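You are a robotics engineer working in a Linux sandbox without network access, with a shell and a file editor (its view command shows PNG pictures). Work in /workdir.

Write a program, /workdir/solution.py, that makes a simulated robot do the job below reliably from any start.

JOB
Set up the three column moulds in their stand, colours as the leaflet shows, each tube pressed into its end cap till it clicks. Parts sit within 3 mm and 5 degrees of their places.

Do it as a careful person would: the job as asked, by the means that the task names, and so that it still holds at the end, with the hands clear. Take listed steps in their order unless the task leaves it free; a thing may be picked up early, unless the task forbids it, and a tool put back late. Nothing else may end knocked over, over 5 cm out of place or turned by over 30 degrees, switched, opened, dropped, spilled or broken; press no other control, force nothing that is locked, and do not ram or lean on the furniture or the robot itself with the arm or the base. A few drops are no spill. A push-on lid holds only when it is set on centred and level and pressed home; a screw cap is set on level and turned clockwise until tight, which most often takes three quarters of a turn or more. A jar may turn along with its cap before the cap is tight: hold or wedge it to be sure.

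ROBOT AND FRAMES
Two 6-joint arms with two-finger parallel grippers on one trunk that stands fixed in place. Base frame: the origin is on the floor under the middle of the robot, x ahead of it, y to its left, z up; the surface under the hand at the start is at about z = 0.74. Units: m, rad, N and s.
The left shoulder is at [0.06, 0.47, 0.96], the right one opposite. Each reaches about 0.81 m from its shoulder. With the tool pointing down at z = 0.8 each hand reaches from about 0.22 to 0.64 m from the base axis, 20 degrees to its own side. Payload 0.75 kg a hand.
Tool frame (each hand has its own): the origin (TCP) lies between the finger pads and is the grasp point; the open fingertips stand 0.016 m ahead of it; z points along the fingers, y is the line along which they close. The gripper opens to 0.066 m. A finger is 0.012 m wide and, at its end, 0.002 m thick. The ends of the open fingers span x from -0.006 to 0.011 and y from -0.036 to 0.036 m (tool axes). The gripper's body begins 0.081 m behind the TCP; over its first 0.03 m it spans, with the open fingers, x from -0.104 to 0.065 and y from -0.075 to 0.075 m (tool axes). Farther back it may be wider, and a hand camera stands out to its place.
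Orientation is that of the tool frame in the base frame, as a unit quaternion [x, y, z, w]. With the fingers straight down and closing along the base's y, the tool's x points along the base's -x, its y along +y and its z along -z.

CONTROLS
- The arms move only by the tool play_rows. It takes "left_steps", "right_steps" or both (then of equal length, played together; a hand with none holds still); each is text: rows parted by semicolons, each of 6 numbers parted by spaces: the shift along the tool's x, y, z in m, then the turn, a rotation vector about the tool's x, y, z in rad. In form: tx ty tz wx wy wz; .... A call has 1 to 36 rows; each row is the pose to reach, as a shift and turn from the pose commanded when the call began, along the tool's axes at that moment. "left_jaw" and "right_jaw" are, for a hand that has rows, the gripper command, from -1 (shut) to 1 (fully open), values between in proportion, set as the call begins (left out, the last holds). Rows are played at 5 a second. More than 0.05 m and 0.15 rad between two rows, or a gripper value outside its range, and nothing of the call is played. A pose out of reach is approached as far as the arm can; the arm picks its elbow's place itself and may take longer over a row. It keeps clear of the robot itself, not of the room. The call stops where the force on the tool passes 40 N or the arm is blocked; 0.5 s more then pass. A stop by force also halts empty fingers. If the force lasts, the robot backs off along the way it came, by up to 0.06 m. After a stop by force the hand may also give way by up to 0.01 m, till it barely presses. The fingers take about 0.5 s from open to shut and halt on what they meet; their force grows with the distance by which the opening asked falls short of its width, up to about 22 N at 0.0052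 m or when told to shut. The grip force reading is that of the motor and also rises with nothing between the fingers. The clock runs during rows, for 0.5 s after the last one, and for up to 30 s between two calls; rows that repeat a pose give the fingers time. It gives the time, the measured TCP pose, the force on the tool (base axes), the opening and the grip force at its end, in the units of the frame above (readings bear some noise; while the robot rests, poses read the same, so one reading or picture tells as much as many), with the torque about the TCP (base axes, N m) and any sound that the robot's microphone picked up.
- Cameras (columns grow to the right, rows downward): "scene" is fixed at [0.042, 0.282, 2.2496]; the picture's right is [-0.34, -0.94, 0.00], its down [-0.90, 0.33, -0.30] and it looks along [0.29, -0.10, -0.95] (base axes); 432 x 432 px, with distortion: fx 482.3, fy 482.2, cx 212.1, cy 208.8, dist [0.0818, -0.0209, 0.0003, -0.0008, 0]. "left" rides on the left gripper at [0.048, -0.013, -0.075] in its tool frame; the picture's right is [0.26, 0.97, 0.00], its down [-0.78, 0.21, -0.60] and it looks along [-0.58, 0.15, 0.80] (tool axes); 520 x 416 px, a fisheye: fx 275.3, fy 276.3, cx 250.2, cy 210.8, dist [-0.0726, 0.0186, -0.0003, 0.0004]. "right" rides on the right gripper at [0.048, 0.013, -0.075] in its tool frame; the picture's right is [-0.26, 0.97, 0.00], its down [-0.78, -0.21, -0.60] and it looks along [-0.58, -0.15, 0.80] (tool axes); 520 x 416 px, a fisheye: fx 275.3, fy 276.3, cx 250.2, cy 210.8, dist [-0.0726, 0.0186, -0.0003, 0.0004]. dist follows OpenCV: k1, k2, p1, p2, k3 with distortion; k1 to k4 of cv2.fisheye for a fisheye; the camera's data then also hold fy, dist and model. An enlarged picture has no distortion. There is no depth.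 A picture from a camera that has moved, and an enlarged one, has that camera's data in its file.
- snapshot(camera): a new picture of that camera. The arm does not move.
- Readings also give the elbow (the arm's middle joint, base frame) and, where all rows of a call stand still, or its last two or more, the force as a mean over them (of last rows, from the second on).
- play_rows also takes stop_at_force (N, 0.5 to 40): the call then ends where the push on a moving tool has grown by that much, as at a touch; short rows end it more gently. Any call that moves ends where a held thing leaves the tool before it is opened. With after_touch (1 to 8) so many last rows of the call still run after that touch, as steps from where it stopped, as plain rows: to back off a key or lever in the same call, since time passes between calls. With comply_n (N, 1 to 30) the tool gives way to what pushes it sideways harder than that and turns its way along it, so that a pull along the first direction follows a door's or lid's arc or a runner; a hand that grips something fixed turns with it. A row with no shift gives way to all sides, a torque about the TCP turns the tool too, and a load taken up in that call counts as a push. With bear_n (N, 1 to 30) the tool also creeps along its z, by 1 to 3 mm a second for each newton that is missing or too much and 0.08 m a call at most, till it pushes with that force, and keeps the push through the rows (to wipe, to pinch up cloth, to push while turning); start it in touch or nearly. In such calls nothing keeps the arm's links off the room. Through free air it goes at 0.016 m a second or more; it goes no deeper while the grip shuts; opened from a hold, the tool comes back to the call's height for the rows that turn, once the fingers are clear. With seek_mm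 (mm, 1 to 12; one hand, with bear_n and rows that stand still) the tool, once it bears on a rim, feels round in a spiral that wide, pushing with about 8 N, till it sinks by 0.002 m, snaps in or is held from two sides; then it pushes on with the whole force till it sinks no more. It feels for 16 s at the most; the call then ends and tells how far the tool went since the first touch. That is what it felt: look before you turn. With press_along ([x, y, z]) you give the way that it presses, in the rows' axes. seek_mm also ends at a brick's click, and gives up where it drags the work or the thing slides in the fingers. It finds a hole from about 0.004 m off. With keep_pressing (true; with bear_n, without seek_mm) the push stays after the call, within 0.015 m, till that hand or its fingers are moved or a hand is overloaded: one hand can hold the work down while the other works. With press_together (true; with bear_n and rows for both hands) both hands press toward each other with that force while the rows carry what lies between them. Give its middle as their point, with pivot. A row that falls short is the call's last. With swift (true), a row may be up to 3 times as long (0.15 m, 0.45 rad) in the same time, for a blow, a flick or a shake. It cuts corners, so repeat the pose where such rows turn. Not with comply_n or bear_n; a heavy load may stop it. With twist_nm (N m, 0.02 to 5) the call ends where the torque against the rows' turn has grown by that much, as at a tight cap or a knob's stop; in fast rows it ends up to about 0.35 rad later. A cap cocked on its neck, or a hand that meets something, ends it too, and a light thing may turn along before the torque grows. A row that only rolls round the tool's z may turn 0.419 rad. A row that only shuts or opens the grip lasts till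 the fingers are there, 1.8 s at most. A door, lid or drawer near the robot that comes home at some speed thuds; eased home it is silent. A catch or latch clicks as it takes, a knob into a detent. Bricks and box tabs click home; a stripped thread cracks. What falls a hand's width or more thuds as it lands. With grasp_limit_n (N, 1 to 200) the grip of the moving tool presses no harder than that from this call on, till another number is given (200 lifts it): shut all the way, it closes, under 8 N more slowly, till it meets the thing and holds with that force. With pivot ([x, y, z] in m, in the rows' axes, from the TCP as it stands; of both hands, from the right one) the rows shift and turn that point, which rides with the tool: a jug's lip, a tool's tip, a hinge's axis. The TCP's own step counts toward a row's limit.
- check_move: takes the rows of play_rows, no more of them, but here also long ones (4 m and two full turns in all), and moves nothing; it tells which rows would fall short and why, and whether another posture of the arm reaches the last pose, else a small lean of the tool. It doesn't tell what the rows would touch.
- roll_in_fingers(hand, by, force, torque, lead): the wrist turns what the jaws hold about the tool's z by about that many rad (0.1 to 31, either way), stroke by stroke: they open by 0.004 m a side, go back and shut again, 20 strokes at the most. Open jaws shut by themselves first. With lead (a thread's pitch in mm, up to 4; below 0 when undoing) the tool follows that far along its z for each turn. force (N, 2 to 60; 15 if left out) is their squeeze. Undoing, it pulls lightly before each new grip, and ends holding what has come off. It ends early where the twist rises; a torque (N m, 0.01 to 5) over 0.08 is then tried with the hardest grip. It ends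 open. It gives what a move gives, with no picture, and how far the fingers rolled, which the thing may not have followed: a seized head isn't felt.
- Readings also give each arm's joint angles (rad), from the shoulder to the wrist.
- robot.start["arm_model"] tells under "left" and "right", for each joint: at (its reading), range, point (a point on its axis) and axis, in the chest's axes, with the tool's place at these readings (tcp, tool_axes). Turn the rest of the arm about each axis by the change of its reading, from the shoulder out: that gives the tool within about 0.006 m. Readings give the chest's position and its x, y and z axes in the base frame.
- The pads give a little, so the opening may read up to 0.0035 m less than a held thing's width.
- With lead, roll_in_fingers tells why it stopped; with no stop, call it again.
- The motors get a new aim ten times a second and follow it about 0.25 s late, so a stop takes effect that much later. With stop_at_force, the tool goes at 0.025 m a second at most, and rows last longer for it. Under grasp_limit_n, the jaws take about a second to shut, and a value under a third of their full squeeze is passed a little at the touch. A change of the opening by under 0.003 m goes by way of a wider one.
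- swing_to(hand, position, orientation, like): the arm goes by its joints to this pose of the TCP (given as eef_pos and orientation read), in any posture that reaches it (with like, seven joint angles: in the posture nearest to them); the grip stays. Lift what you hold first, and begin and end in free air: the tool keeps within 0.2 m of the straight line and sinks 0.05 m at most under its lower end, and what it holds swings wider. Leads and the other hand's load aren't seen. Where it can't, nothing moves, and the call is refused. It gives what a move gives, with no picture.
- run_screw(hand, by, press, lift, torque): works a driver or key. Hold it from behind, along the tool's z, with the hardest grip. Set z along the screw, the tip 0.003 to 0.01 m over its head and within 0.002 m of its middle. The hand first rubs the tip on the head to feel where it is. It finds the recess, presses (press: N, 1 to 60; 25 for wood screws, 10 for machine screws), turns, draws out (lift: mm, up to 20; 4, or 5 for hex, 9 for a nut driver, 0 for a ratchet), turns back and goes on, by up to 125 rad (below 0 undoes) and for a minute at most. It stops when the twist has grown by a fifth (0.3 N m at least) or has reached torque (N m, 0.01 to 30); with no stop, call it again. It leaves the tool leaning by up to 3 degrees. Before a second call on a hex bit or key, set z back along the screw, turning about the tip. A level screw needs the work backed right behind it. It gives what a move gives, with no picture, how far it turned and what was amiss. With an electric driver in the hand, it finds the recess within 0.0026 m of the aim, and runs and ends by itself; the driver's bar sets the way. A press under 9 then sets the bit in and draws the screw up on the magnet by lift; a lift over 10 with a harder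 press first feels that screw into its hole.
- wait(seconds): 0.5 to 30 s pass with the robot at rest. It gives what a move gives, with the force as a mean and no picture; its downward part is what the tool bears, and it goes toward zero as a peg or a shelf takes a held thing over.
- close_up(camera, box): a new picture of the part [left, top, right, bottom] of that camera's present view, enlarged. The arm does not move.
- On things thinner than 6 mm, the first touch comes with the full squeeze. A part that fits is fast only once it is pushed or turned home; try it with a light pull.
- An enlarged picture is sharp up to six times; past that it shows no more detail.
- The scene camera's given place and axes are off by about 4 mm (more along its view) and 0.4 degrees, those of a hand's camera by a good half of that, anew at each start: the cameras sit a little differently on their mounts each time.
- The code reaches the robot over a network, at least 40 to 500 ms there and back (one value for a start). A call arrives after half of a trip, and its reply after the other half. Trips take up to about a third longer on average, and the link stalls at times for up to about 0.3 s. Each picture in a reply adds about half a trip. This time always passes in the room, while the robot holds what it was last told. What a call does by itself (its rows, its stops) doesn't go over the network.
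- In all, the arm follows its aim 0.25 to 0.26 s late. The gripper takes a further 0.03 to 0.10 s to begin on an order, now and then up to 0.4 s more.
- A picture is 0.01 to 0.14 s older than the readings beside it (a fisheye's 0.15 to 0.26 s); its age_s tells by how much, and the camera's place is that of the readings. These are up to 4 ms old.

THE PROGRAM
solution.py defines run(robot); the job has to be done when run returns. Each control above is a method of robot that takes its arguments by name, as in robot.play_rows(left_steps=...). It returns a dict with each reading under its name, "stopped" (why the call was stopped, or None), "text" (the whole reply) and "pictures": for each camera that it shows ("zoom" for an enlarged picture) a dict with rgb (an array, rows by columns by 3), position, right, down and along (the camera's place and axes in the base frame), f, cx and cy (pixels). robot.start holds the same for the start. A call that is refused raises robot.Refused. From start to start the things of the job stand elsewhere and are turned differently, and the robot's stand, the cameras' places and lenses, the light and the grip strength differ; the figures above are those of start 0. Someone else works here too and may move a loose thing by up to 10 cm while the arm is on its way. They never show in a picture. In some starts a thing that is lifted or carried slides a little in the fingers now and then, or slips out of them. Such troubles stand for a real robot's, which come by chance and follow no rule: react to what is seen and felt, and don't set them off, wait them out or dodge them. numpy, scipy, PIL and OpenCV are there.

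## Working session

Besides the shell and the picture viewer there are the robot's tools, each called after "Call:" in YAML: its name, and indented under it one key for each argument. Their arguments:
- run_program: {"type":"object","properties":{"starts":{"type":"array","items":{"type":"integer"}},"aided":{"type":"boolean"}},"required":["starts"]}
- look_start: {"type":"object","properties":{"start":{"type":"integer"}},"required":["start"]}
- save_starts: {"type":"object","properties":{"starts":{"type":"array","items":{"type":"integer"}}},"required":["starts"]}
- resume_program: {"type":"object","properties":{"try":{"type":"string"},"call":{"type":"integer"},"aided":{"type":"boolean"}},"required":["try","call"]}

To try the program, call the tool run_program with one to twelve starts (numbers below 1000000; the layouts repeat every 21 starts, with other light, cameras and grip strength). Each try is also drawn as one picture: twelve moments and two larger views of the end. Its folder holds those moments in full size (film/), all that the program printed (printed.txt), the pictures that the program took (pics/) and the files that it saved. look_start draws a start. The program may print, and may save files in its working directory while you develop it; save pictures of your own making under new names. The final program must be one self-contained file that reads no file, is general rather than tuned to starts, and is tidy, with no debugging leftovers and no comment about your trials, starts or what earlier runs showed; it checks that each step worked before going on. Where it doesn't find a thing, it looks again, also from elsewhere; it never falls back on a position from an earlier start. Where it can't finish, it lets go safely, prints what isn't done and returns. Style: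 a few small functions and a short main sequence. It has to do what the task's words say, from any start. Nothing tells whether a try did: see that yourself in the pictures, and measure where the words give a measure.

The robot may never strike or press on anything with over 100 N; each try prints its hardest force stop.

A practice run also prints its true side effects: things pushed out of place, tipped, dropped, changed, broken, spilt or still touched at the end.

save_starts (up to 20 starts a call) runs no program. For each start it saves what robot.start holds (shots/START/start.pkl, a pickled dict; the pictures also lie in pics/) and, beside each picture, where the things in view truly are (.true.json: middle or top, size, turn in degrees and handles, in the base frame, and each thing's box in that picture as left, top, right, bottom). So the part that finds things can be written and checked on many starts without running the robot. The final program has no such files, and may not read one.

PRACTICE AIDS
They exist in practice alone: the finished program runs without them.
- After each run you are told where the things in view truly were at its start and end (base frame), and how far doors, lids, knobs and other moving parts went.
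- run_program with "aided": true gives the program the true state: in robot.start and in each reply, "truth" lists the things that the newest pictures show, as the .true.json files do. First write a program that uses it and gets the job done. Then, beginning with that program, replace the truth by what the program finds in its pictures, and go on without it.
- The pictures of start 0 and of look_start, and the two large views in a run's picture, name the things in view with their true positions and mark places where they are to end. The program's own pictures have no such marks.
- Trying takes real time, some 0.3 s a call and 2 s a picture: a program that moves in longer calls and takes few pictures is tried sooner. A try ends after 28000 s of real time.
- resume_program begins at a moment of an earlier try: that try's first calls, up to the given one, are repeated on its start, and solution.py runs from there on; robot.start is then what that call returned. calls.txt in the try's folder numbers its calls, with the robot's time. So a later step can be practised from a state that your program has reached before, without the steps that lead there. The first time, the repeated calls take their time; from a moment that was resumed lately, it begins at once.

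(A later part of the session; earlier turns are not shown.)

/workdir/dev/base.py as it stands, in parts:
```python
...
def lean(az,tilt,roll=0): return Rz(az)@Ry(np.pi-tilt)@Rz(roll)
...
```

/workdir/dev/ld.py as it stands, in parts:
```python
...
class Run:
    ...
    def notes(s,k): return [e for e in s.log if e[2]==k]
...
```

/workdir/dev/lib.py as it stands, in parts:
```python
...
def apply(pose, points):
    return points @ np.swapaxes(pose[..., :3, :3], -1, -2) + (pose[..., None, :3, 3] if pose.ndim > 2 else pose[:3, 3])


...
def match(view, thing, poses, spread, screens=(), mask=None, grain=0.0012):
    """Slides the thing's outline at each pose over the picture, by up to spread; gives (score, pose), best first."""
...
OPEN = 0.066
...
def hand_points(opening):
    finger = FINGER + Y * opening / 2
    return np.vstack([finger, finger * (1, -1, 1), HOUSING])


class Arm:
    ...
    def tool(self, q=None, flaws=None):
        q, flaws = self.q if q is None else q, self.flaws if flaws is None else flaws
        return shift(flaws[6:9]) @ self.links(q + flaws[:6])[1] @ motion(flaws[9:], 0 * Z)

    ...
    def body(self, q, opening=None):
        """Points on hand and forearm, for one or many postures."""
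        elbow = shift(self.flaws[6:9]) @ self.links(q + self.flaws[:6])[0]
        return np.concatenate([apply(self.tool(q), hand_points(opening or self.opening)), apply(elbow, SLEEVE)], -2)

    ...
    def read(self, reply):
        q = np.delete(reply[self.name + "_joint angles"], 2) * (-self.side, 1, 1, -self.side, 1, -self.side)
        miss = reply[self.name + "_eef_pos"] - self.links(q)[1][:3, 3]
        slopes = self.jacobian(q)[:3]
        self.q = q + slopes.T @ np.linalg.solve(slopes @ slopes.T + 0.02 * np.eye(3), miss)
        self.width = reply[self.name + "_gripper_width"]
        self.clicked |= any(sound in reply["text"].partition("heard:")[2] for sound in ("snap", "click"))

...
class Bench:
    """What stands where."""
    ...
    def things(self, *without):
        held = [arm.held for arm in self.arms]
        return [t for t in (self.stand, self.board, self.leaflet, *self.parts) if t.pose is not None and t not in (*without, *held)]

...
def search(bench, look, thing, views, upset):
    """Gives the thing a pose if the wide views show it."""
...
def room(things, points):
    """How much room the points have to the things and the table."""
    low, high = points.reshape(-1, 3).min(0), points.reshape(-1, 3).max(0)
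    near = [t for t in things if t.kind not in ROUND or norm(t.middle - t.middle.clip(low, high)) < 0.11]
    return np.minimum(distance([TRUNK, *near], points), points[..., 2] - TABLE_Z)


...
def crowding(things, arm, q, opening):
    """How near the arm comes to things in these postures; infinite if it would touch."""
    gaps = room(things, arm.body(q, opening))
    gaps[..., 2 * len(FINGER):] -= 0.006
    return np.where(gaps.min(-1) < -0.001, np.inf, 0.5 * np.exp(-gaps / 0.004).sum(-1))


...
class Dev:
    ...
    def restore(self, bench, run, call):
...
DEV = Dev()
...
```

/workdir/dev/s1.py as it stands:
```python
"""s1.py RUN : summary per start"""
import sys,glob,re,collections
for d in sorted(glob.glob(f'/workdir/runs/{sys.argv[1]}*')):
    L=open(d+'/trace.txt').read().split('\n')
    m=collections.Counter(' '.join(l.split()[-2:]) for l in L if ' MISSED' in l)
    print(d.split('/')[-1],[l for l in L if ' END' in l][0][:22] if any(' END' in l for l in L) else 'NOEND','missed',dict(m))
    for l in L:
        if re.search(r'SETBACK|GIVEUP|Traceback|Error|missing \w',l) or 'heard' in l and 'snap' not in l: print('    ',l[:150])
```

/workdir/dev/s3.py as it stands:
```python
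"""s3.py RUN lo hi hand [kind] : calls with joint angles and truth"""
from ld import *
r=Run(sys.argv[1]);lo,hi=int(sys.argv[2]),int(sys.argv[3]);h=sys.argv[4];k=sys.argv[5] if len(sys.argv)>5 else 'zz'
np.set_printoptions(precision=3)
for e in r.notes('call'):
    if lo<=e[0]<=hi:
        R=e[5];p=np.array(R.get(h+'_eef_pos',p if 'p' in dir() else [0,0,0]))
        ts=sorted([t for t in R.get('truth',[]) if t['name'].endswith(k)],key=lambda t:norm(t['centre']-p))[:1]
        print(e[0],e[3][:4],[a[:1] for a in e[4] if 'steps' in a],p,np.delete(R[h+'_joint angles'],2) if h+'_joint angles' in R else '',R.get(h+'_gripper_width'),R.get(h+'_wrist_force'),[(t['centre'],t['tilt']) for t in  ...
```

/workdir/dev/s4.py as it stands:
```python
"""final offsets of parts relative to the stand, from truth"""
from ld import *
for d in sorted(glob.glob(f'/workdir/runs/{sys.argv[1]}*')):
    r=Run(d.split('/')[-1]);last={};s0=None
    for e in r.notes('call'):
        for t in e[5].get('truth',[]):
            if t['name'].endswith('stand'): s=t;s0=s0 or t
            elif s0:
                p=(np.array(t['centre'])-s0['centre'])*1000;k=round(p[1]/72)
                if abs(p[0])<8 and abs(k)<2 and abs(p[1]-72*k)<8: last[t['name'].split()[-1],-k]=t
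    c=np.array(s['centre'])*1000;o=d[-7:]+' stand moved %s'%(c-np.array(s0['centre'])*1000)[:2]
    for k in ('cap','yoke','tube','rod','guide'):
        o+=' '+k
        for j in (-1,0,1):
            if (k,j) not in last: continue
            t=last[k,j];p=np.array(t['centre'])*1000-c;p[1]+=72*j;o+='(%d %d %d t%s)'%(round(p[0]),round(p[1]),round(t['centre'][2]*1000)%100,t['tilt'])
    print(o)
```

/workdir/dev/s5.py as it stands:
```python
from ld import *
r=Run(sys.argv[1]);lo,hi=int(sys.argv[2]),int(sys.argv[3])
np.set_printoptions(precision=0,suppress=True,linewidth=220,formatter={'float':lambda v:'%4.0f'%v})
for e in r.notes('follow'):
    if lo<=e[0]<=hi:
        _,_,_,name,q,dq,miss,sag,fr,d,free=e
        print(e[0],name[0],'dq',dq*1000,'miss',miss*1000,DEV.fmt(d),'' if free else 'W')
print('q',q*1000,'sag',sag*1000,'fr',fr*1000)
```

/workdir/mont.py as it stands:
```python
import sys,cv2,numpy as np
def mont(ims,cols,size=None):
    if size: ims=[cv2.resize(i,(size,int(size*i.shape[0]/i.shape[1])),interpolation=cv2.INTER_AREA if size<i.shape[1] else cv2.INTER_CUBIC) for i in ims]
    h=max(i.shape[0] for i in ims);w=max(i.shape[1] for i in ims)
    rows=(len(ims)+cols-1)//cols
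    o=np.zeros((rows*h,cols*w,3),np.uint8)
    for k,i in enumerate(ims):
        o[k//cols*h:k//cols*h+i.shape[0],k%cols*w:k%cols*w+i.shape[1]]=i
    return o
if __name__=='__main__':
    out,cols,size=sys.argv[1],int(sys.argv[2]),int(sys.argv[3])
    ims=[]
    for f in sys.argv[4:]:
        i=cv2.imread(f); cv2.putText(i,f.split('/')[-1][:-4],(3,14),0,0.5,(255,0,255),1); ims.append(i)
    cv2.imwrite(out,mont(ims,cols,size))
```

```bash
cd /workdir && export OMP_NUM_THREADS=1 && python3 dev/s1.py 020 && cd dev && python3 s4.py 020 | sed 's/ [0-9][0-9] t0//g'; cd ..; grep -c snap runs/020_*/trace.txt | tr '\n' ' '; echo; grep -h DEEPER runs/020_*/trace.txt | wc -l; for s in 124 117; do grep -v "inspect\|  view\|  target" runs/020_start$s/trace.txt | grep -B14 -m1 SETBACK | cut -c1-160; echo; done
```

```text
020_start105 #446 z189 1130s/1669 E missed {}
     #298 z133 738s/1121 REPLY play_rows None ['heard: thud']
020_start106 #599 z249 1388s/2040 E missed {}
     #62 z45 169s/318 SETBACK the orange cap is not where it was
020_start108 #508 z223 1298s/2005 E missed {'rod tube': 3, 'guide tube': 1}
020_start111 #515 z228 1217s/1831 E missed {}
     #110 z53 291s/440 SETBACK the orange cap has left the fingers
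     #134 z71 332s/500 SETBACK the orange cap is not where it was
020_start114 #477 z197 1238s/1828 E missed {}
020_start117 #522 z218 1220s/1856 E missed {'rod tube': 2}
     #379 z163 855s/1374 SETBACK the left arm has no clear way
020_start119 #512 z202 1259s/1841 E missed {}
020_start122 #446 z189 1051s/1660 E missed {}
020_start124 #594 z241 1467s/2257 E missed {'rod tube': 1, 'guide tube': 3}
     #488 z201 1203s/1868 SETBACK the right arm was stopped in row 25 (right hand): the force on the tool passed its limit at 41 N (the readings are from a
020_start125 #444 z191 1080s/1700 E missed {}
tart105 stand moved [1. 0.] cap(0 -1)(-1 -2)(0 0) yoke(0 -1) tube(0 -1)(-1 -2)(0 0) rod(0 -2)(-1 -1)(1 -1) guide(1 -1)(0 -2)(-1 -1)
tart106 stand moved [0. 0.] cap(0 -1)(-1 0)(0 0) yoke(0 -1) tube(0 -1)(-1 0)(0 0) rod(-2 -1)(-2 0)(0 1) guide(-1 0)(-1 0)(-1 0)
tart108 stand moved [1. 0.] cap(0 1)(1 0)(1 0) yoke(0 1) tube(0 1)(1 0)(1 0) rod(0 1)(0 2)(2 1) guide(0 1)(1 1)(1 1)
tart111 stand moved [ 1. -1.] cap(0 0)(-1 1)(-1 1) yoke(0 0) tube(0 0)(-1 1)(-1 1) rod(1 1)(-2 2)(0 2) guide(0 1)(-1 2)(0 1)
tart114 stand moved [0. 0.] cap(0 1)(-1 1)(-1 1) yoke(0 1) tube(0 1)(-1 1)(-1 1) rod(-1 1)(0 1)(-1 1) guide(0 1)(0 1)(-2 1)
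tart117 stand moved [0. 0.] cap(0 -1)(0 0)(0 -1) yoke(0 0) tube(0 -1)(0 0)(0 -1) rod(0 -1)(1 0)(1 -1) guide(0 0)(0 0)(1 -1)
tart119 stand moved [0. 0.] cap(0 0)(0 1)(-1 1) yoke(-1 1) tube(0 0)(0 1)(-1 1) rod(-1 0)(0 2)(-2 2) guide(0 0)(0 1)(-1 1)
tart122 stand moved [0. 0.] cap(-1 -1)(-1 0)(0 0) yoke(-1 0) tube(-1 -1)(-1 0)(0 0) rod(-2 -1)(-1 0)(-1 0) guide(-1 -1)(-1 0)(0 -1)
tart124 stand moved [0. 0.] cap(0 0)(1 0)(-1 0) yoke(0 0) tube(0 0)(1 0)(-1 0) rod(-1 0)(1 0)(0 -1) guide(0 0)(1 -1)(-1 0)
tart125 stand moved [0. 0.] cap(0 1)(-1 1)(-1 -1) yoke(-1 0) tube(0 1)(-1 1)(-1 -1) rod(0 2)(0 0)(-2 -1) guide(0 1)(-1 0)(-1 -1)
runs/020_start105/trace.txt:3 runs/020_start106/trace.txt:3 runs/020_start108/trace.txt:3 runs/020_start111/trace.txt:3 runs/020_start114/trace.txt:3 runs/020_start117/trace.txt:3 runs/020_start119/trace.txt:3 runs/020_start122/trace.txt:3 runs/020_start124/trace.txt:3 runs/020_start125/trace.txt:3 
28
#472 z195 1172s/1800 steady 194 left s0.64 n367 <-0.2 2.2 0.1|-0.5 0.1 -0.3>
#472 z195 1172s/1801 steady 195 right s0.54 n184 <-0.6 0.5 1.3|-0.6 0.1 -0.2>
#472 z195 1172s/1802 OFF teal guide tube <4.5 3.1 12.1|0.2 -3.3 1.1> true(607 22 895 t4)
#472 z195 1172s/1802 MISSED teal guide tube
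#477 z197 1179s/1816 steady 196 left s0.65 n376 <0.8 1.2 -0.3|-0.2 0.4 0.1>
#477 z197 1179s/1816 steady 197 right s0.56 n197 <0.3 0.6 0.3|-0.2 0.5 0.3>
#477 z197 1179s/1817 OFF teal guide tube <1.9 -0.1 11.4|0.3 -0.6 0.1> true(604 19 895 t1)
#482 z199 1187s/1834 steady 198 left s0.64 n368 <0.8 1.0 -0.2|-0.1 0.5 0.2>
#482 z199 1187s/1834 steady 199 right s0.56 n190 <0.8 0.3 0.0|0.0 0.6 0.5>
#482 z199 1187s/1836 OFF teal guide tube <1.7 0.4 10.7|0.5 -0.7 0.3> true(604 20 895 t2)
#487 z201 1194s/1853 steady 200 left s0.64 n363 <0.4 0.7 -0.1|-0.0 0.3 0.1>
#487 z201 1194s/1853 steady 201 right s0.53 n163 <0.6 0.1 -0.1|0.2 0.7 0.6>
#487 z201 1194s/1855 OFF teal guide tube <0.5 0.1 9.6|-0.0 -0.4 0.5> true(603 20 894 t1)
#488 z201 1203s/1868 REPLY play_rows stopped in row 25 (right hand): the force on the tool passed its limit at 41 N (the readings are from after the stop); the 
#488 z201 1203s/1868 SETBACK the right arm was stopped in row 25 (right hand): the force on the tool passed its limit at 41 N (the readings are from after the s

#369 z159 824s/1310 steady 158 left s0.86 n410 <-0.8 0.3 1.2|0.0 -0.2 0.1>
#369 z159 824s/1311 steady 159 right s0.87 n554 <-1.6 1.1 0.1|-0.2 -0.3 -0.2>
#369 z159 824s/1312 OFF yellow rod tube <0.2 -0.7 6.9|-0.1 -0.0 -0.2> true(552 48 956 t1)
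#370 z159 834s/1324 DEEPER <0.2 1.7 -3.0|0.2 -0.2 0.0>
#373 z161 842s/1338 steady 160 left s0.85 n422 <-1.2 0.1 1.7|0.1 -0.5 -0.3>
#373 z161 842s/1339 steady 161 right s0.88 n629 <-2.0 1.6 -0.1|-0.3 -0.5 -0.5>
#373 z161 842s/1340 OFF yellow rod tube <0.5 -0.4 -9.2|-0.5 -0.9 -0.0> true(552 48 939 t0)
#374 z161 850s/1350 press 0.002 <-0.5 2.9 -0.5|0.2 -0.2 0.0>
#379 z163 855s/1357 steady 162 left s0.74 n407 <-1.1 -1.2 1.4|0.5 -0.7 -1.0>
#379 z163 855s/1358 steady 163 right s0.58 n255 <-1.4 0.7 0.6|-0.3 -0.6 -0.1>
#379 z163 855s/1359 PLACED yellow rod <0.0 -0.6 0.8|-0.1 -0.0 0.0> true(554 47 838 t0)
#379 z163 855s/1359 STATE
#379 z163 855s/1359 plan purple guide plan[3.7 left h20 lean-48 goal (569.4 187.7 865.4 t0.0)]
#379 z163 855s/1374 travel left spare -0.93
#379 z163 855s/1374 SETBACK the left arm has no clear way
```

```bash
cd /workdir && export OMP_NUM_THREADS=1 && awk -F'[# ]' '$2>=440 && $2<=560' runs/020_start124/trace.txt | grep  "OFF\|MISSED\|plan\|SETB\|shut\|PLACED\|DEEP" | cut -c1-130; echo;  awk -F'[# ]' '$2>=290 && $2<=305' runs/020_start105/trace.txt | grep  "OFF\|MISSED\|plan\|SETB\|shut\|PLACED\|DEEP\|press\|REPLY" | cut -c1-130; for s in 106 111; do echo; grep -B2 SETBACK runs/020_start$s/trace.txt | cut -c1-150; grep -A14 SETBACK runs/020_start$s/trace.txt | grep "inspect orange" | cut -c1-120; done; cd dev; python3 s5.py 020_start124 455 490;  python3 ld.py 020_start124 2 600 200:guide 201:guide
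```

```text
#440 z181 1085s/1613 OFF teal guide tube <1.1 0.8 12.5|-0.3 -0.4 0.3> true(604 20 896 t1)
#441 z181 1096s/1632 DEEPER <5.4 2.1 12.9|0.5 -2.8 0.0>
#444 z183 1104s/1652 OFF teal guide tube <5.2 3.4 12.1|0.6 -3.5 0.8> true(608 23 897 t4)
#444 z183 1104s/1652 MISSED teal guide tube
#449 z185 1112s/1672 OFF teal guide tube <1.9 1.9 13.0|0.0 -0.7 0.3> true(605 21 896 t1)
#454 z187 1119s/1692 OFF teal guide tube <1.7 0.5 12.3|0.4 -0.8 0.4> true(605 20 896 t2)
#459 z189 1127s/1710 OFF teal guide tube <1.1 0.8 12.3|0.4 -0.3 0.3> true(604 21 896 t1)
#460 z189 1138s/1728 DEEPER <3.8 2.4 12.4|0.7 -2.5 0.0>
#463 z191 1145s/1750 OFF teal guide tube <3.5 3.7 12.7|0.6 -3.5 0.9> true(606 23 895 t4)
#463 z191 1145s/1750 MISSED teal guide tube
#468 z193 1153s/1769 OFF teal guide tube <0.6 0.9 12.0|0.3 -0.5 0.5> true(604 20 895 t1)
#469 z193 1164s/1785 DEEPER <3.3 2.4 11.6|0.4 -2.5 0.0>
#472 z195 1172s/1802 OFF teal guide tube <4.5 3.1 12.1|0.2 -3.3 1.1> true(607 22 895 t4)
#472 z195 1172s/1802 MISSED teal guide tube
#477 z197 1179s/1817 OFF teal guide tube <1.9 -0.1 11.4|0.3 -0.6 0.1> true(604 19 895 t1)
#482 z199 1187s/1836 OFF teal guide tube <1.7 0.4 10.7|0.5 -0.7 0.3> true(604 20 895 t2)
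#487 z201 1194s/1855 OFF teal guide tube <0.5 0.1 9.6|-0.0 -0.4 0.5> true(603 20 894 t1)
#488 z201 1203s/1868 SETBACK the right arm was stopped in row 25 (right hand): the force on the tool passed its limit at 41 N (the
#506 z209 1236s/1917 plan teal guide plan[8.7 right h25 lean-8 goal (409.6 -103.8 749.0 t0.0)]
#513 z211 1257s/1929 shut 0.0538 <-0.8 1.3 -0.7|0.1 0.3 0.3>
#521 z211 1274s/1944 plan teal guide plan[4.5 left h26 lean48 goal (597.6 6.2 865.4 t0.0)]
#531 z213 1304s/1969 shut 0.0528 <-0.6 -0.5 0.4|0.0 0.3 -0.0>
#536 z215 1317s/1988 OFF teal guide rod <-3.2 0.5 23.4|-0.2 0.6 0.3> true(601 21 941 t0)
#539 z217 1321s/1996 OFF teal guide rod <0.5 0.8 7.1|-0.0 -0.1 0.1> true(605 21 924 t1)
#542 z219 1332s/2022 OFF teal guide rod <0.4 0.8 -11.0|0.1 -0.6 -0.0> true(605 21 907 t1)
#545 z221 1336s/2044 OFF teal guide tube <-1.0 0.5 4.4|0.2 0.4 -0.0> true(602 20 888 t1)
#548 z223 1347s/2084 OFF teal guide tube <-0.4 -0.7 -7.6|-0.4 0.4 -0.2> true(603 18 876 t0)
#554 z225 1356s/2113 PLACED teal guide <1.7 -0.3 -0.3|-0.2 0.2 0.0> true(603 19 876 t0)
#554 z225 1356s/2114 plan yellow guide plan[2.0 right h26 lean40 goal (597.6 -65.8 865.4 t0.0)]

#292 z131 711s/1072 OFF teal rod tube <0.9 1.1 5.9|0.5 -0.3 -0.1> true(553 116 959 t0)
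#293 z131 721s/1084 DEEPER <1.2 1.0 -6.0|0.3 -0.3 0.0>
#296 z133 728s/1104 OFF teal rod tube <0.7 -0.6 -4.3|4.0 -1.0 -0.1> true(554 115 948 t2)
#298 z133 738s/1121 REPLY play_rows None ['heard: thud']
#301 z135 740s/1127 PLACED teal rod <-0.1 1.6 -1.6|-0.0 -0.0 0.0> true(553 120 838 t0)
#301 z135 740s/1127 plan yellow rod plan[1.3 left h138 lean56 goal (546.3 41.1 763.2 t0.0)]

#59 z44 160s/308 travel left spare 0.13
#62 z45 169s/318 eyed orange cap fit[(407.9 290.9 744.6 t0.5) s0.01 n-69] <20.6 0.3 -4.4|0.0 -0.4 0.2>
#62 z45 169s/318 SETBACK the orange cap is not where it was
#74 z53 191s/345 inspect orange cap fit[(462.0 289.2 749.0 t0.0) s0.86 n156] colour 1.00
#76 z55 191s/351 inspect orange cap fit[(387.6 376.5 749.0 t0.1) s0.95 n182] colour 1.00
#78 z57 191s/357 inspect orange cap fit[(387.1 522.2 744.6 t10.0) s0.90 n165] colour 1.00

#108 z53 286s/436 travel left spare 0.01
#109 z53 289s/439 REPLY play_rows stopped in row 10 (left hand): the held thing left the tool; the commanded pose is now the measured one ['stopped in
#110 z53 291s/440 SETBACK the orange cap has left the fingers
--
#131 z70 307s/491 travel left spare 0.13
#134 z71 332s/500 eyed orange cap fit[(404.9 351.7 744.6 t2.5) s0.05 n-66] <3.2 -20.3 -4.4|-2.5 -0.1 -0.5>
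#134 z71 332s/500 SETBACK the orange cap is not where it was
#123 z62 307s/471 inspect orange cap fit[(401.8 371.9 749.0 t0.0) s0.88 n162] colour 1.00
#145 z80 341s/526 inspect orange cap fit[(383.9 293.6 749.0 t0.0) s0.88 n161] colour 1.00
455 r dq [   2    7    1   -9    5   17] miss [   1    6    3   -9   -2   16] <0.8 0.4 6.2|0.2 -0.6 0.4> 
456 r dq [   1    6    3   -9   -2   16] miss [  -0    4    6    5    3    9] <1.5 0.7 5.7|-0.0 -1.0 0.3> 
457 r dq [   0    4    6    3    2   11] miss [   0    6    6   -3   -7    7] <0.3 0.6 6.0|0.1 -0.4 0.3> 
460 r dq [   2   19   25    3  -36   -5] miss [  -0   20    3   -0   13   20] <3.1 2.1 19.5|0.7 -2.5 0.7> W
461 r dq [  -1   29    8    7    1   15] miss [  -1   20    1    3   17   20] <3.7 2.6 24.7|0.7 -3.3 0.9> W
464 r dq [  -5   12  -26   -9   64   48] miss [  -1    6    1   -7    9   17] <0.8 1.8 6.5|0.4 -1.0 0.4> 
465 r dq [  -1    6    1   -7    9   17] miss [  -1    8   -1    7    4   11] <0.7 0.3 5.6|-0.2 -1.1 0.5> 
466 r dq [  -1    8   -1    5    4   12] miss [  -1    9   -3   -5    5   12] <0.0 1.1 6.5|0.3 -0.8 0.4> 
469 r dq [   1   21   20    4  -33   -1] miss [  -0   20    5   -2    7   20] <2.7 2.1 18.8|0.4 -2.5 1.0> W
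470 r dq [  -0   28   10    6   -4   21] miss [  -1   20   12   10    8   20] <4.2 2.6 24.2|0.5 -3.1 0.9> W
473 r dq [  -3    4  -10   -5   49   47] miss [  -1    4    5   -0    7   11] <1.5 1.5 6.1|0.3 -1.1 0.3> 
474 r dq [  -0    4    5   -3    7   14] miss [  -1    6    4   11    1    0] <1.4 0.1 5.9|-0.1 -0.9 0.1> 
475 r dq [  -0    6    4    9    1    3] miss [  -1   10   -4    2    8    5] <0.8 0.4 6.2|0.2 -0.9 0.1> 
478 r dq [   2    5    3   -3    2    6] miss [   1    4    8    2  -10   -1] <0.5 -0.1 5.0|0.0 -0.1 0.1> 
479 r dq [   1    4    8    2  -10    0] miss [  -0    4    3   -1    5    7] <1.2 0.9 5.2|0.3 -0.7 0.2> 
480 r dq [  -0    4    3   -1    5    7] miss [  -0    5    1    1    5   10] <1.0 0.5 4.9|0.1 -0.8 0.3> 
483 r dq [   2    6   -3  -14   11   19] miss [  -0    0    8    0    1    5] <1.3 1.0 4.1|0.2 -0.6 0.2> 
484 r dq [   0    0    8   -2    1    7] miss [   1    1    6   -4    6   12] <1.7 0.8 4.1|0.2 -0.8 0.3> 
485 r dq [   1    1    6   -3    6   11] miss [   1    2    5   -1   -3   11] <0.8 0.3 3.7|-0.1 -0.6 0.4> 
489 l dq [1806 -1007  879  761  542 2372] miss [  -5    4    0   -2   -3   -5] <-1.9 -0.9 1.1|0.1 0.2 0.0> 
490 r dq [  -0  -37  -75  -49  108   57] miss [   0   20    3    2   -3   -8] <0.2 -0.3 35.2|1.9 -1.8 -0.3> 
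q [ 686  913  742  251  618 2757] sag [   0  -33   -8    1   -1    0] fr [   3   50    6    1    5    9]
```

View /tmp/m.png

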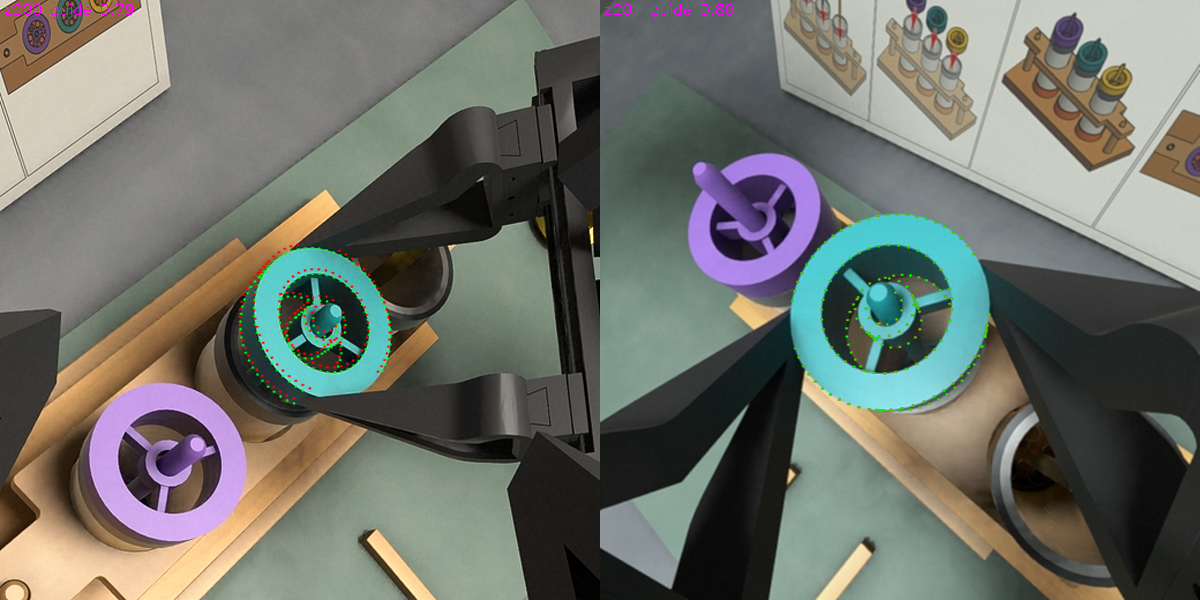

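```bash
cd /workdir && export OMP_NUM_THREADS=1 && awk -F'[# ]' '$2>=400 && $2<=440' runs/020_start124/trace.txt | grep  "OFF\|MISSED\|plan\|SETB\|shut\|PLACED\|DEEP\|eyed" | cut -c1-130; cd dev; cat > e4.py <<'E'
from ld import *
r=Run('020_start124')
class R: start=pickle.load(open(r.dir+'/start.pkl','rb'))
b=Bench(R);st=[e[0] for e in r.notes('state') if e[0]<440][-1];DEV.restore(b,'020_start124',st)
arm=b.arms[1]
rod=[p for p in b.parts if str(p)=='yellow rod'][0];g=[p for p in b.parts if str(p)=='teal guide'][0]
for e in r.notes('call'):
    if e[0] in (438,441,457,460,466,480,485) and e[3]=='play_rows':
        arm.read(e[5]);tip=apply(inv(arm.tool())@rod.pose,np.array([[0,0,.15],[0,0,.14]]))*1000
        gaps=room(b.things(g),arm.body(arm.q,OPEN));k=gaps.argmin()
        print(e[0],tip.ravel(),'gap',gaps[k]*1000,k,hand_points(OPEN)[k]*1000,crowding(b.things(g),arm,arm.q,OPEN),e[5]['right_wrist_force'])
E
python3 e4.py
```

```text
#400 z165 987s/1463 OFF purple guide rod <-0.6 1.1 -9.7|0.5 -0.1 0.2> true(600 91 907 t1)
#403 z167 991s/1475 OFF purple guide tube <-1.0 -0.7 4.2|0.2 0.4 -0.1> true(601 91 888 t0)
#406 z169 1002s/1498 OFF purple guide tube <0.5 0.1 -7.4|0.3 0.1 0.1> true(603 92 876 t0)
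#412 z171 1011s/1516 PLACED purple guide <0.3 1.1 -0.1|-0.2 0.5 0.0> true(602 92 876 t0)
#412 z171 1011s/1520 plan teal guide plan[6.7 right h20 lean-48 goal (597.6 6.2 865.4 t0.0)]
#417 z172 1033s/1537 eyed teal guide fit[(355.8 -380.5 741.8 t0.9) s0.84 n146] <-1.6 -0.1 -2.0|0.5 10.4 0.1>
#419 z173 1036s/1541 eyed teal guide fit[(356.1 -380.2 742.1 t0.6) s0.81 n143] <0.3 0.3 0.4|0.3 0.1 -0.0>
#422 z173 1042s/1547 shut 0.0538 <0.6 0.7 -0.4|0.0 -0.0 -0.1>
#427 z175 1059s/1566 OFF teal guide rod <-4.2 0.3 21.6|-1.1 -0.1 0.2> true(600 19 939 t2)
#432 z177 1066s/1575 OFF teal guide rod <-0.4 -1.2 5.5|-0.1 -0.0 -0.1> true(604 19 924 t1)
#435 z179 1077s/1592 OFF teal guide rod <1.2 -0.5 -12.2|-0.6 0.1 0.1> true(605 20 906 t1)
#440 z181 1085s/1613 OFF teal guide tube <1.1 0.8 12.5|-0.3 -0.4 0.3> true(604 20 896 t1)
438 [-22.7  46.4 -42.  -30.4  46.5 -35.6] gap 1.3609004362811277 34 [-23.6  38.7 -45. ] 1.1988930547686705 [1.2, 1.4, 2.2]
441 [-24.1  44.4 -44.7 -31.9  44.2 -38.5] gap 0.5094403540184658 34 [-23.6  38.7 -45. ] 1.0837532606346718 [-1.3, -0.5, 9.8]
457 [-22.2  46.9 -42.3 -29.8  47.1 -35.8] gap 0.8015946697004495 34 [-23.6  38.7 -45. ] 1.3160009319374415 [-1.1, -1.7, 10.7]
460 [-23.5  46.3 -44.4 -31.4  46.2 -38.1] gap 0.2766913892760101 34 [-23.6  38.7 -45. ] 1.228494344117076 [2.7, 0.5, 16.5]
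466 [-21.9  46.6 -42.3 -29.6  46.7 -35.9] gap 0.5396985254678839 34 [-23.6  38.7 -45. ] 1.3446990249062498 [4.4, 3.4, 15.8]
480 [-21.3  46.9 -42.5 -29.   47.  -36.1] gap -0.09700134742939781 34 [-23.6  38.7 -45. ] 1.4860137470935322 [4.8, 3.3, 19.9]
485 [-21.   47.5 -42.4 -28.6  47.5 -36. ] gap -0.2851345997444241 34 [-23.6  38.7 -45. ] 1.574353397554691 [-1.2, -1.0, 22.0]
```

```bash
cd /workdir/dev && export OMP_NUM_THREADS=1 && cat > s6.py <<'E'
"""depth after wriggles: measured / true"""
from ld import *
import re,collections
Z0={('rod','tube'):948.5,('guide','rod'):918,('guide','tube'):884,('cap','stand'):779,('tube','yoke'):884,('tube','cap'):838,('yoke','stand'):844}
out=collections.defaultdict(list);fr=[]
for d in sorted(glob.glob(f'/workdir/runs/{sys.argv[1]}*')):
    r=Run(d.split('/')[-1]);W=[e[0] for e in r.notes('call') if e[3]=='play_rows' and list(e[4].values())[0].count(';')==35];W=[e[0] for e in r.notes('follow') if not e[-1] and e[0] in W]
    L=open(d+'/trace.txt').read().split('\n')
    fr+=[a['friction'] for e in r.notes('state') for a in e[5]]
    for i,l in enumerate(L):
        m=re.match(r'#(\d+) .* OFF \w+ (\w+) (\w+) <(\S+) (\S+) (\S+)\|(\S+) (\S+) \S+> (?:true\(\d+ \d+ (\d+))?',l)
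        if m and int(m[1])-3 in W:
            out[m[2],m[3]].append((float(m[6]),f"{m[6]}/{int(m[9] or 0)-Z0[m[2],m[3]]:.0f}t{np.hypot(float(m[7]),float(m[8])):.0f}"+'D'*(int(m[1])-4 in W)+'M'*('MISSED' in L[i+1])))
for k,v in out.items(): v.sort(reverse=True);print(k,len(v),*[x[1] for x in v[:18]],'...',v[-1][1])
print(np.percentile(fr,(0,5,50,95,99,100),axis=0)*1000)
E
python3 s6.py 020; python3 s3.py 020_start105 291 299 left rod | cut -c1-200
```

```text
('rod', 'tube') 17 5.4/-2t3M 5.1/-2t1M 0.6/-948t0M 0.2/-948t0M -1.7/-948t1M -3.1/-0t4 -4.3/-0t4 -8.1/-14t4 -9.2/-10t1 -10.4/-10t0 -14.0/-14t0 -14.8/-948t0 -17.4/-18t0 -17.9/-948t1 -18.2/-948t1 -19.3/-948t0 -20.1/-20t1 ... -20.1/-20t1
('guide', 'rod') 5 -12.1/-12t0 -14.4/-14t0 -15.0/-15t1 -15.6/-918t0 -17.0/-17t0 ... -17.0/-17t0
('guide', 'tube') 5 12.7/11t4M 12.1/13t4M 12.1/11t3M -1.1/-2t2M -7.0/-884t3 ... -7.0/-884t3
('tube', 'yoke') 1 -12.0/-12t1 ... -12.0/-12t1
[[ 0.5 -6.2  2.1  0.5  1.9  2.2]
 [ 1.4  1.7  4.2  1.3  2.4  2.9]
 [ 2.5  4.3  6.5  2.6  3.7  4.7]
 [ 3.9  7.3  8.5  3.6  5.2  6.5]
 [ 4.4  8.7  9.5  4.8  5.7  8.4]
 [ 4.6 30.   9.8  5.3  6.3  9.4]]
291 clos [] [0 0 0]  None None [([0.38, -0.179, 0.824], 0)]
292 clos [] [0 0 0]  None None [([0.38, -0.179, 0.824], 0)]
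293 play ['l'] [0.557 0.128 0.997] [ 0.867  0.581  1.293 -1.19   1.018 -1.477] 0.0063 [0.6, 1.3, 3.8] [([0.554, 0.116, 0.948], 1)]
294 play ['l'] [0.558 0.128 0.997] [ 0.867  0.583  1.299 -1.211  1.012 -1.457] 0.0063 [-0.5, 0.9, 5.9] [([0.554, 0.115, 0.948], 2)]
295 clos [] [0.558 0.128 0.997]  None None [([0.554, 0.115, 0.948], 2)]
296 clos [] [0.558 0.128 0.997]  None None [([0.554, 0.115, 0.948], 2)]
297 play ['l'] [0.573 0.137 0.951] [ 0.833  0.635  1.417 -1.433  0.906 -1.077] 0.0017 [1.1, 3.0, 24.7] [([0.551, 0.122, 0.946], 10)]
298 play ['l'] [0.563 0.137 0.905] [ 0.841  0.689  1.442 -1.403  0.888 -1.084] 0.0317 [0.6, -0.4, 0.7] [([0.553, 0.12, 0.838], 0)]
299 play ['l'] [0.562 0.137 0.941] [ 0.841  0.623  1.422 -1.325  0.901 -1.206] 0.0317 [-0.7, -0.5, -0.8] [([0.553, 0.12, 0.838], 0)]
```

```bash
cd /workdir/dev && export OMP_NUM_THREADS=1 && awk -F'[# ]' '$2>=270 && $2<=296' ../runs/020_start105/trace.txt | grep -v "travel\|steady" | cut -c1-140; python3 ld.py 020_start105 2 700 130:rod 131:rod 132:rod 133:rod
```

```text
#273 z125 651s/999   view 124 purple rod fit[(546.5 185.0 762.7 t0.0) s0.83 n53] <-0.3 -0.1 -0.5|-0.0 -0.0 0.0>
#273 z125 651s/999   view 125 purple rod fit[(546.7 185.0 762.7 t0.0) s0.74 n40] <-0.1 -0.0 -0.5|-0.0 -0.0 0.0>
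#273 z125 651s/999 PLACED purple rod <-0.2 -0.1 -0.4|-0.0 -0.0 0.0> true(553 190 838 t0)
#273 z125 651s/999 STATE
#273 z125 651s/999 plan teal rod plan[3.0 left h130 lean-64 goal (546.5 113.1 763.2 t0.0)]
#279 z126 681s/1026 eyed teal rod fit[(579.9 -81.2 747.0 t0.0) s0.81 n178] <-0.2 -0.0 -2.0|-0.1 0.1 0.0>
#281 z127 683s/1030 eyed teal rod fit[(579.7 -81.0 748.0 t0.0) s0.83 n182] <-0.2 0.2 1.0|0.0 -0.0 0.0>
#283 z127 687s/1034 shut 0.0063 <0.2 -0.0 -2.8|0.2 0.0 0.1>
#285 z127 698s/1049 vantages 30
#288 z129 706s/1063   target 129 white tube fit[(547.1 113.1 763.1 t0.5) s0.79 n172] <0.3 -0.2 0.0|0.1 -0.0 0.0>
#288 z129 706s/1064   view 129 teal rod fit[(547.0 118.5 895.2 t1.1) s0.65 n96] <-0.1 5.4 -1.8|0.8 -0.8 0.0>
#288 z129 706s/1064 OFF teal rod tube <1.0 4.5 22.1|0.4 -1.1 0.0> true(553 120 975 t1)
#292 z131 711s/1071   target 131 white tube fit[(547.1 113.0 763.1 t0.5) s0.86 n180] <0.4 -0.3 0.0|0.1 0.0 0.0>
#292 z131 711s/1072   view 131 teal rod fit[(546.9 115.0 879.2 t0.6) s0.71 n112] <-0.0 0.3 -0.6|0.3 -0.0 0.0>
#292 z131 711s/1072 OFF teal rod tube <0.9 1.1 5.9|0.5 -0.3 -0.1> true(553 116 959 t0)
#293 z131 721s/1084 DEEPER <1.2 1.0 -6.0|0.3 -0.3 0.0>
#296 z133 728s/1103   target 133 white tube fit[(547.8 112.4 763.2 t0.3) s0.82 n190] <1.3 -1.9 0.1|0.6 0.2 0.0>
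#296 z133 728s/1104   view 133 teal rod fit[(546.6 113.1 869.2 t4.5) s0.52 n48] <-3.0 -1.5 2.1|4.1 0.0 0.1>
#296 z133 728s/1104 OFF teal rod tube <0.7 -0.6 -4.3|4.0 -1.0 -0.1> true(554 115 948 t2)
```

View /tmp/m.png

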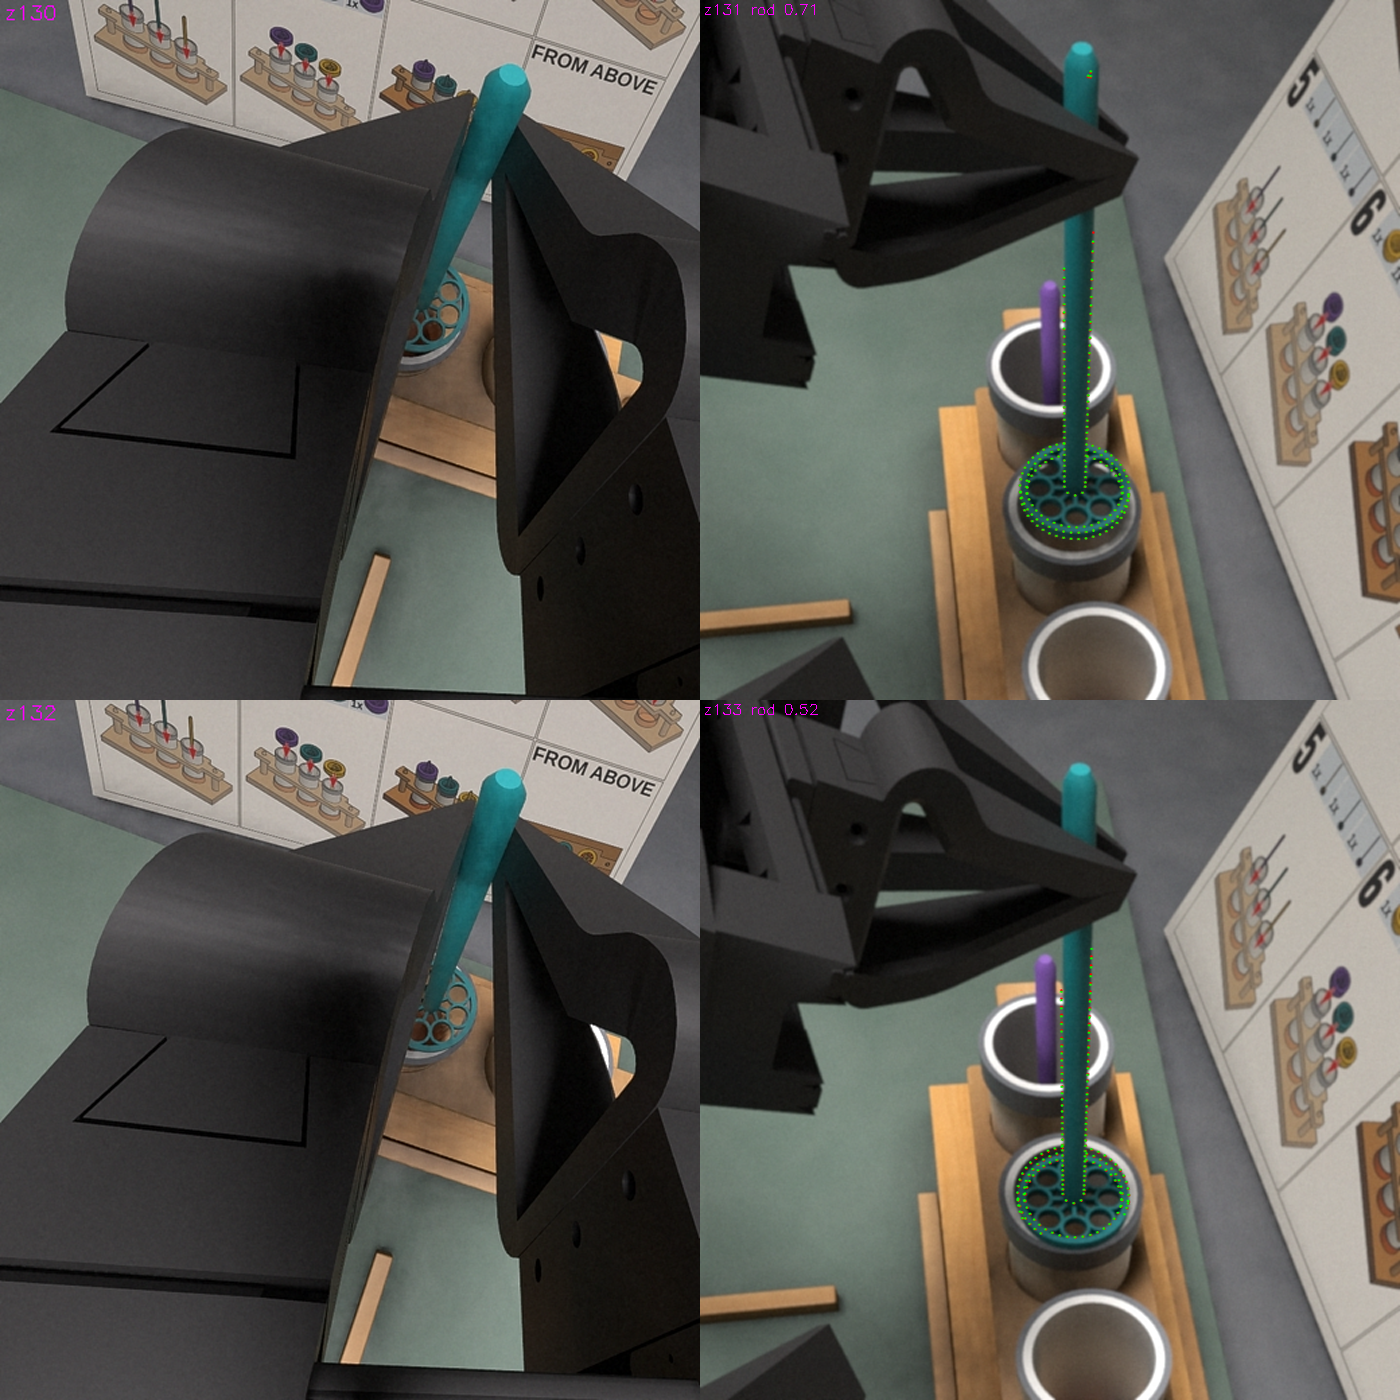

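```bash
cd /workdir/dev && export OMP_NUM_THREADS=1 && cat > s7.py <<'E'
"""z error of single-view fits against truth"""
import re,glob,sys,collections,numpy as np
H={'rod':75,'guide':10.5,'cap':12,'tube':55,'yoke':6}
out=collections.defaultdict(list);nv=collections.Counter()
for d in sorted(glob.glob(f'/workdir/runs/{sys.argv[1]}*')):
    views=[];arm={}
    for l in open(d+'/trace.txt'):
        if m:=re.search(r' plan\[\S+ (\w+) h\d+ lean(\S+)',l): holder,lean=m[1],int(m[2])
        if m:=re.search(r' steady (\d+) (\w+)',l): arm[m[1]]=m[2]
        if m:=re.search(r'  view (\d+) \w+ (\w+) fit\[\(\S+ \S+ (\S+) t\S+ s(\S+)',l): views.append((m[1],float(m[3]),float(m[4])))
        if 'PLACED' in l: views=[]
        if m:=re.search(r' OFF (\w+) (\w+) (\w+) <\S+ \S+ (\S+)\|.*true\((\d+) \S+ (\d+)',l):
            if float(m[4])>3 and abs(views[0][1]+H[m[2]]-int(m[6]))<15:
                good=[v for v in views if v[2]>.5];nv[m[2],'neg' if lean<0 else 'pos',len(views),len(good)]+=1
                for n,z,s in good: out[m[2],m[1],'own' if arm.get(n)==holder else 'other' if n in arm else 'scene',len(good)].append(z+H[m[2]]-int(m[6]))
        if ' OFF' in l: views=[]
for k,v in sorted(out.items()): print(k,len(v),'%.1f +- %.1f'%(np.mean(v),np.std(v)))
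print(sorted(nv.items()))
E
python3 s7.py "0[12][890]"
```

```text
('cap', 'orange', 'other', 2) 169 -0.4 +- 0.8
('cap', 'orange', 'own', 1) 1 0.7 +- 0.0
('cap', 'orange', 'own', 2) 169 -0.0 +- 0.8
('guide', 'purple', 'other', 2) 80 -0.1 +- 0.7
('guide', 'purple', 'own', 2) 80 0.2 +- 0.8
('guide', 'teal', 'other', 1) 1 -1.0 +- 0.0
('guide', 'teal', 'other', 2) 110 0.2 +- 0.6
('guide', 'teal', 'own', 2) 110 0.5 +- 0.8
('guide', 'yellow', 'other', 1) 2 0.3 +- 0.4
('guide', 'yellow', 'other', 2) 78 -0.1 +- 0.9
('guide', 'yellow', 'own', 2) 78 0.4 +- 0.4
('rod', 'purple', 'other', 1) 31 -1.6 +- 1.4
('rod', 'purple', 'other', 2) 30 -1.5 +- 0.8
('rod', 'purple', 'own', 2) 30 -0.9 +- 0.6
('rod', 'teal', 'other', 1) 63 -1.0 +- 2.8
('rod', 'teal', 'other', 2) 29 -1.1 +- 0.6
('rod', 'teal', 'own', 2) 29 -1.0 +- 0.6
('rod', 'yellow', 'other', 1) 12 -2.1 +- 1.6
('rod', 'yellow', 'other', 2) 56 -1.4 +- 0.9
('rod', 'yellow', 'own', 2) 56 -1.1 +- 0.8
('tube', 'white', 'other', 2) 247 0.1 +- 0.5
('tube', 'white', 'own', 2) 247 0.2 +- 0.6
('yoke', 'wooden', 'other', 2) 51 0.5 +- 0.5
('yoke', 'wooden', 'own', 2) 51 0.3 +- 0.5
[(('cap', 'neg', 2, 1), 1), (('cap', 'neg', 2, 2), 57), (('cap', 'pos', 2, 2), 112), (('guide', 'neg', 1, 1), 1), (('guide', 'neg', 2, 2), 67), (('guide', 'pos', 1, 1), 2), (('guide', 'pos', 2, 2), 201), (('rod', 'neg', 1, 1), 104), (('rod', 'neg', 2, 1), 2), (('rod', 'pos', 2, 2), 115), (('tube', 'neg', 2, 2), 8), (('tube', 'pos', 2, 2), 239), (('yoke', 'pos', 2, 2), 51)]
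```

```bash
cd /workdir/dev && export OMP_NUM_THREADS=1 && grep " steady" ../runs/020*/trace.txt | awk '{s=substr($7,2)+0; if(s<0.45) print}' | cut -c13-110 | awk 'NR%3==0' | head -30; python3 ld.py 020_start105 2 700 130:stand 132:stand
```

```text
start105/trace.txt:#267 z123 638s/978 steady 122 left s0.00 n0 <0.0 0.0 -0.0|0.0 0.0 -0.0>
start105/trace.txt:#296 z133 728s/1102 steady 132 left s0.00 n0 <0.0 0.0 -0.0|0.0 -0.0 -0.0>
start108/trace.txt:#290 z131 732s/1145 steady 131 right s0.13 n-37 <3.3 3.8 -0.9|-0.2 0.2 0.1>
start108/trace.txt:#315 z141 798s/1244 steady 141 right s0.00 n0 <0.0 -0.0 0.0|0.0 0.0 0.0>
start108/trace.txt:#343 z151 873s/1353 steady 151 right s0.00 n0 <0.0 0.0 0.0|0.0 -0.0 0.0>
start108/trace.txt:#353 z157 886s/1378 steady 157 right s0.00 n0 <0.0 0.0 0.0|0.0 0.0 0.0>
start108/trace.txt:#363 z163 911s/1421 steady 163 right s0.00 n0 <0.0 0.0 0.0|-0.0 -0.0 0.0>
start108/trace.txt:#374 z169 938s/1469 steady 169 right s0.00 n0 <0.0 0.0 0.0|-0.0 -0.0 0.0>
start111/trace.txt:#327 z156 754s/1167 steady 156 right s0.09 n-54 <-2.2 1.9 -0.9|-0.1 -0.1 -0.1>
start114/trace.txt:#280 z123 725s/1100 steady 123 right s0.08 n-40 <8.9 2.2 1.1|-0.2 0.5 0.3>
start117/trace.txt:#307 z133 700s/1096 steady 133 right s0.00 n0 <0.0 0.0 0.0|-0.0 0.0 -0.0>
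start117/trace.txt:#319 z139 727s/1146 steady 139 right s0.00 n0 <0.0 0.0 0.0|-0.0 -0.0 0.0>
start117/trace.txt:#333 z145 756s/1202 steady 145 right s0.00 n0 <0.0 0.0 0.0|0.0 0.0 -0.0>
start117/trace.txt:#345 z151 776s/1242 steady 151 right s0.00 n-7 <0.0 0.0 0.0|0.0 -0.0 -0.0>
start119/trace.txt:#326 z142 786s/1226 steady 142 right s0.00 n0 <0.0 0.0 0.0|0.0 -0.0 0.0>
start122/trace.txt:#273 z123 631s/1018 steady 123 right s0.00 n-55 <0.0 -0.0 0.0|-0.0 0.0 0.0>
start122/trace.txt:#299 z133 698s/1115 steady 133 right s0.00 n0 <0.0 -0.0 0.0|-0.0 -0.0 -0.0>
start124/trace.txt:#318 z135 799s/1189 steady 135 right s0.00 n0 <-0.0 -0.0 0.0|-0.0 0.0 -0.0>
start124/trace.txt:#332 z141 817s/1232 steady 141 right s0.00 n0 <-0.0 -0.0 0.0|-0.0 0.0 0.0>
start125/trace.txt:#270 z123 652s/1030 steady 123 right s0.38 n8 <-1.7 -0.4 -0.5|0.0 -0.5 0.1>
```

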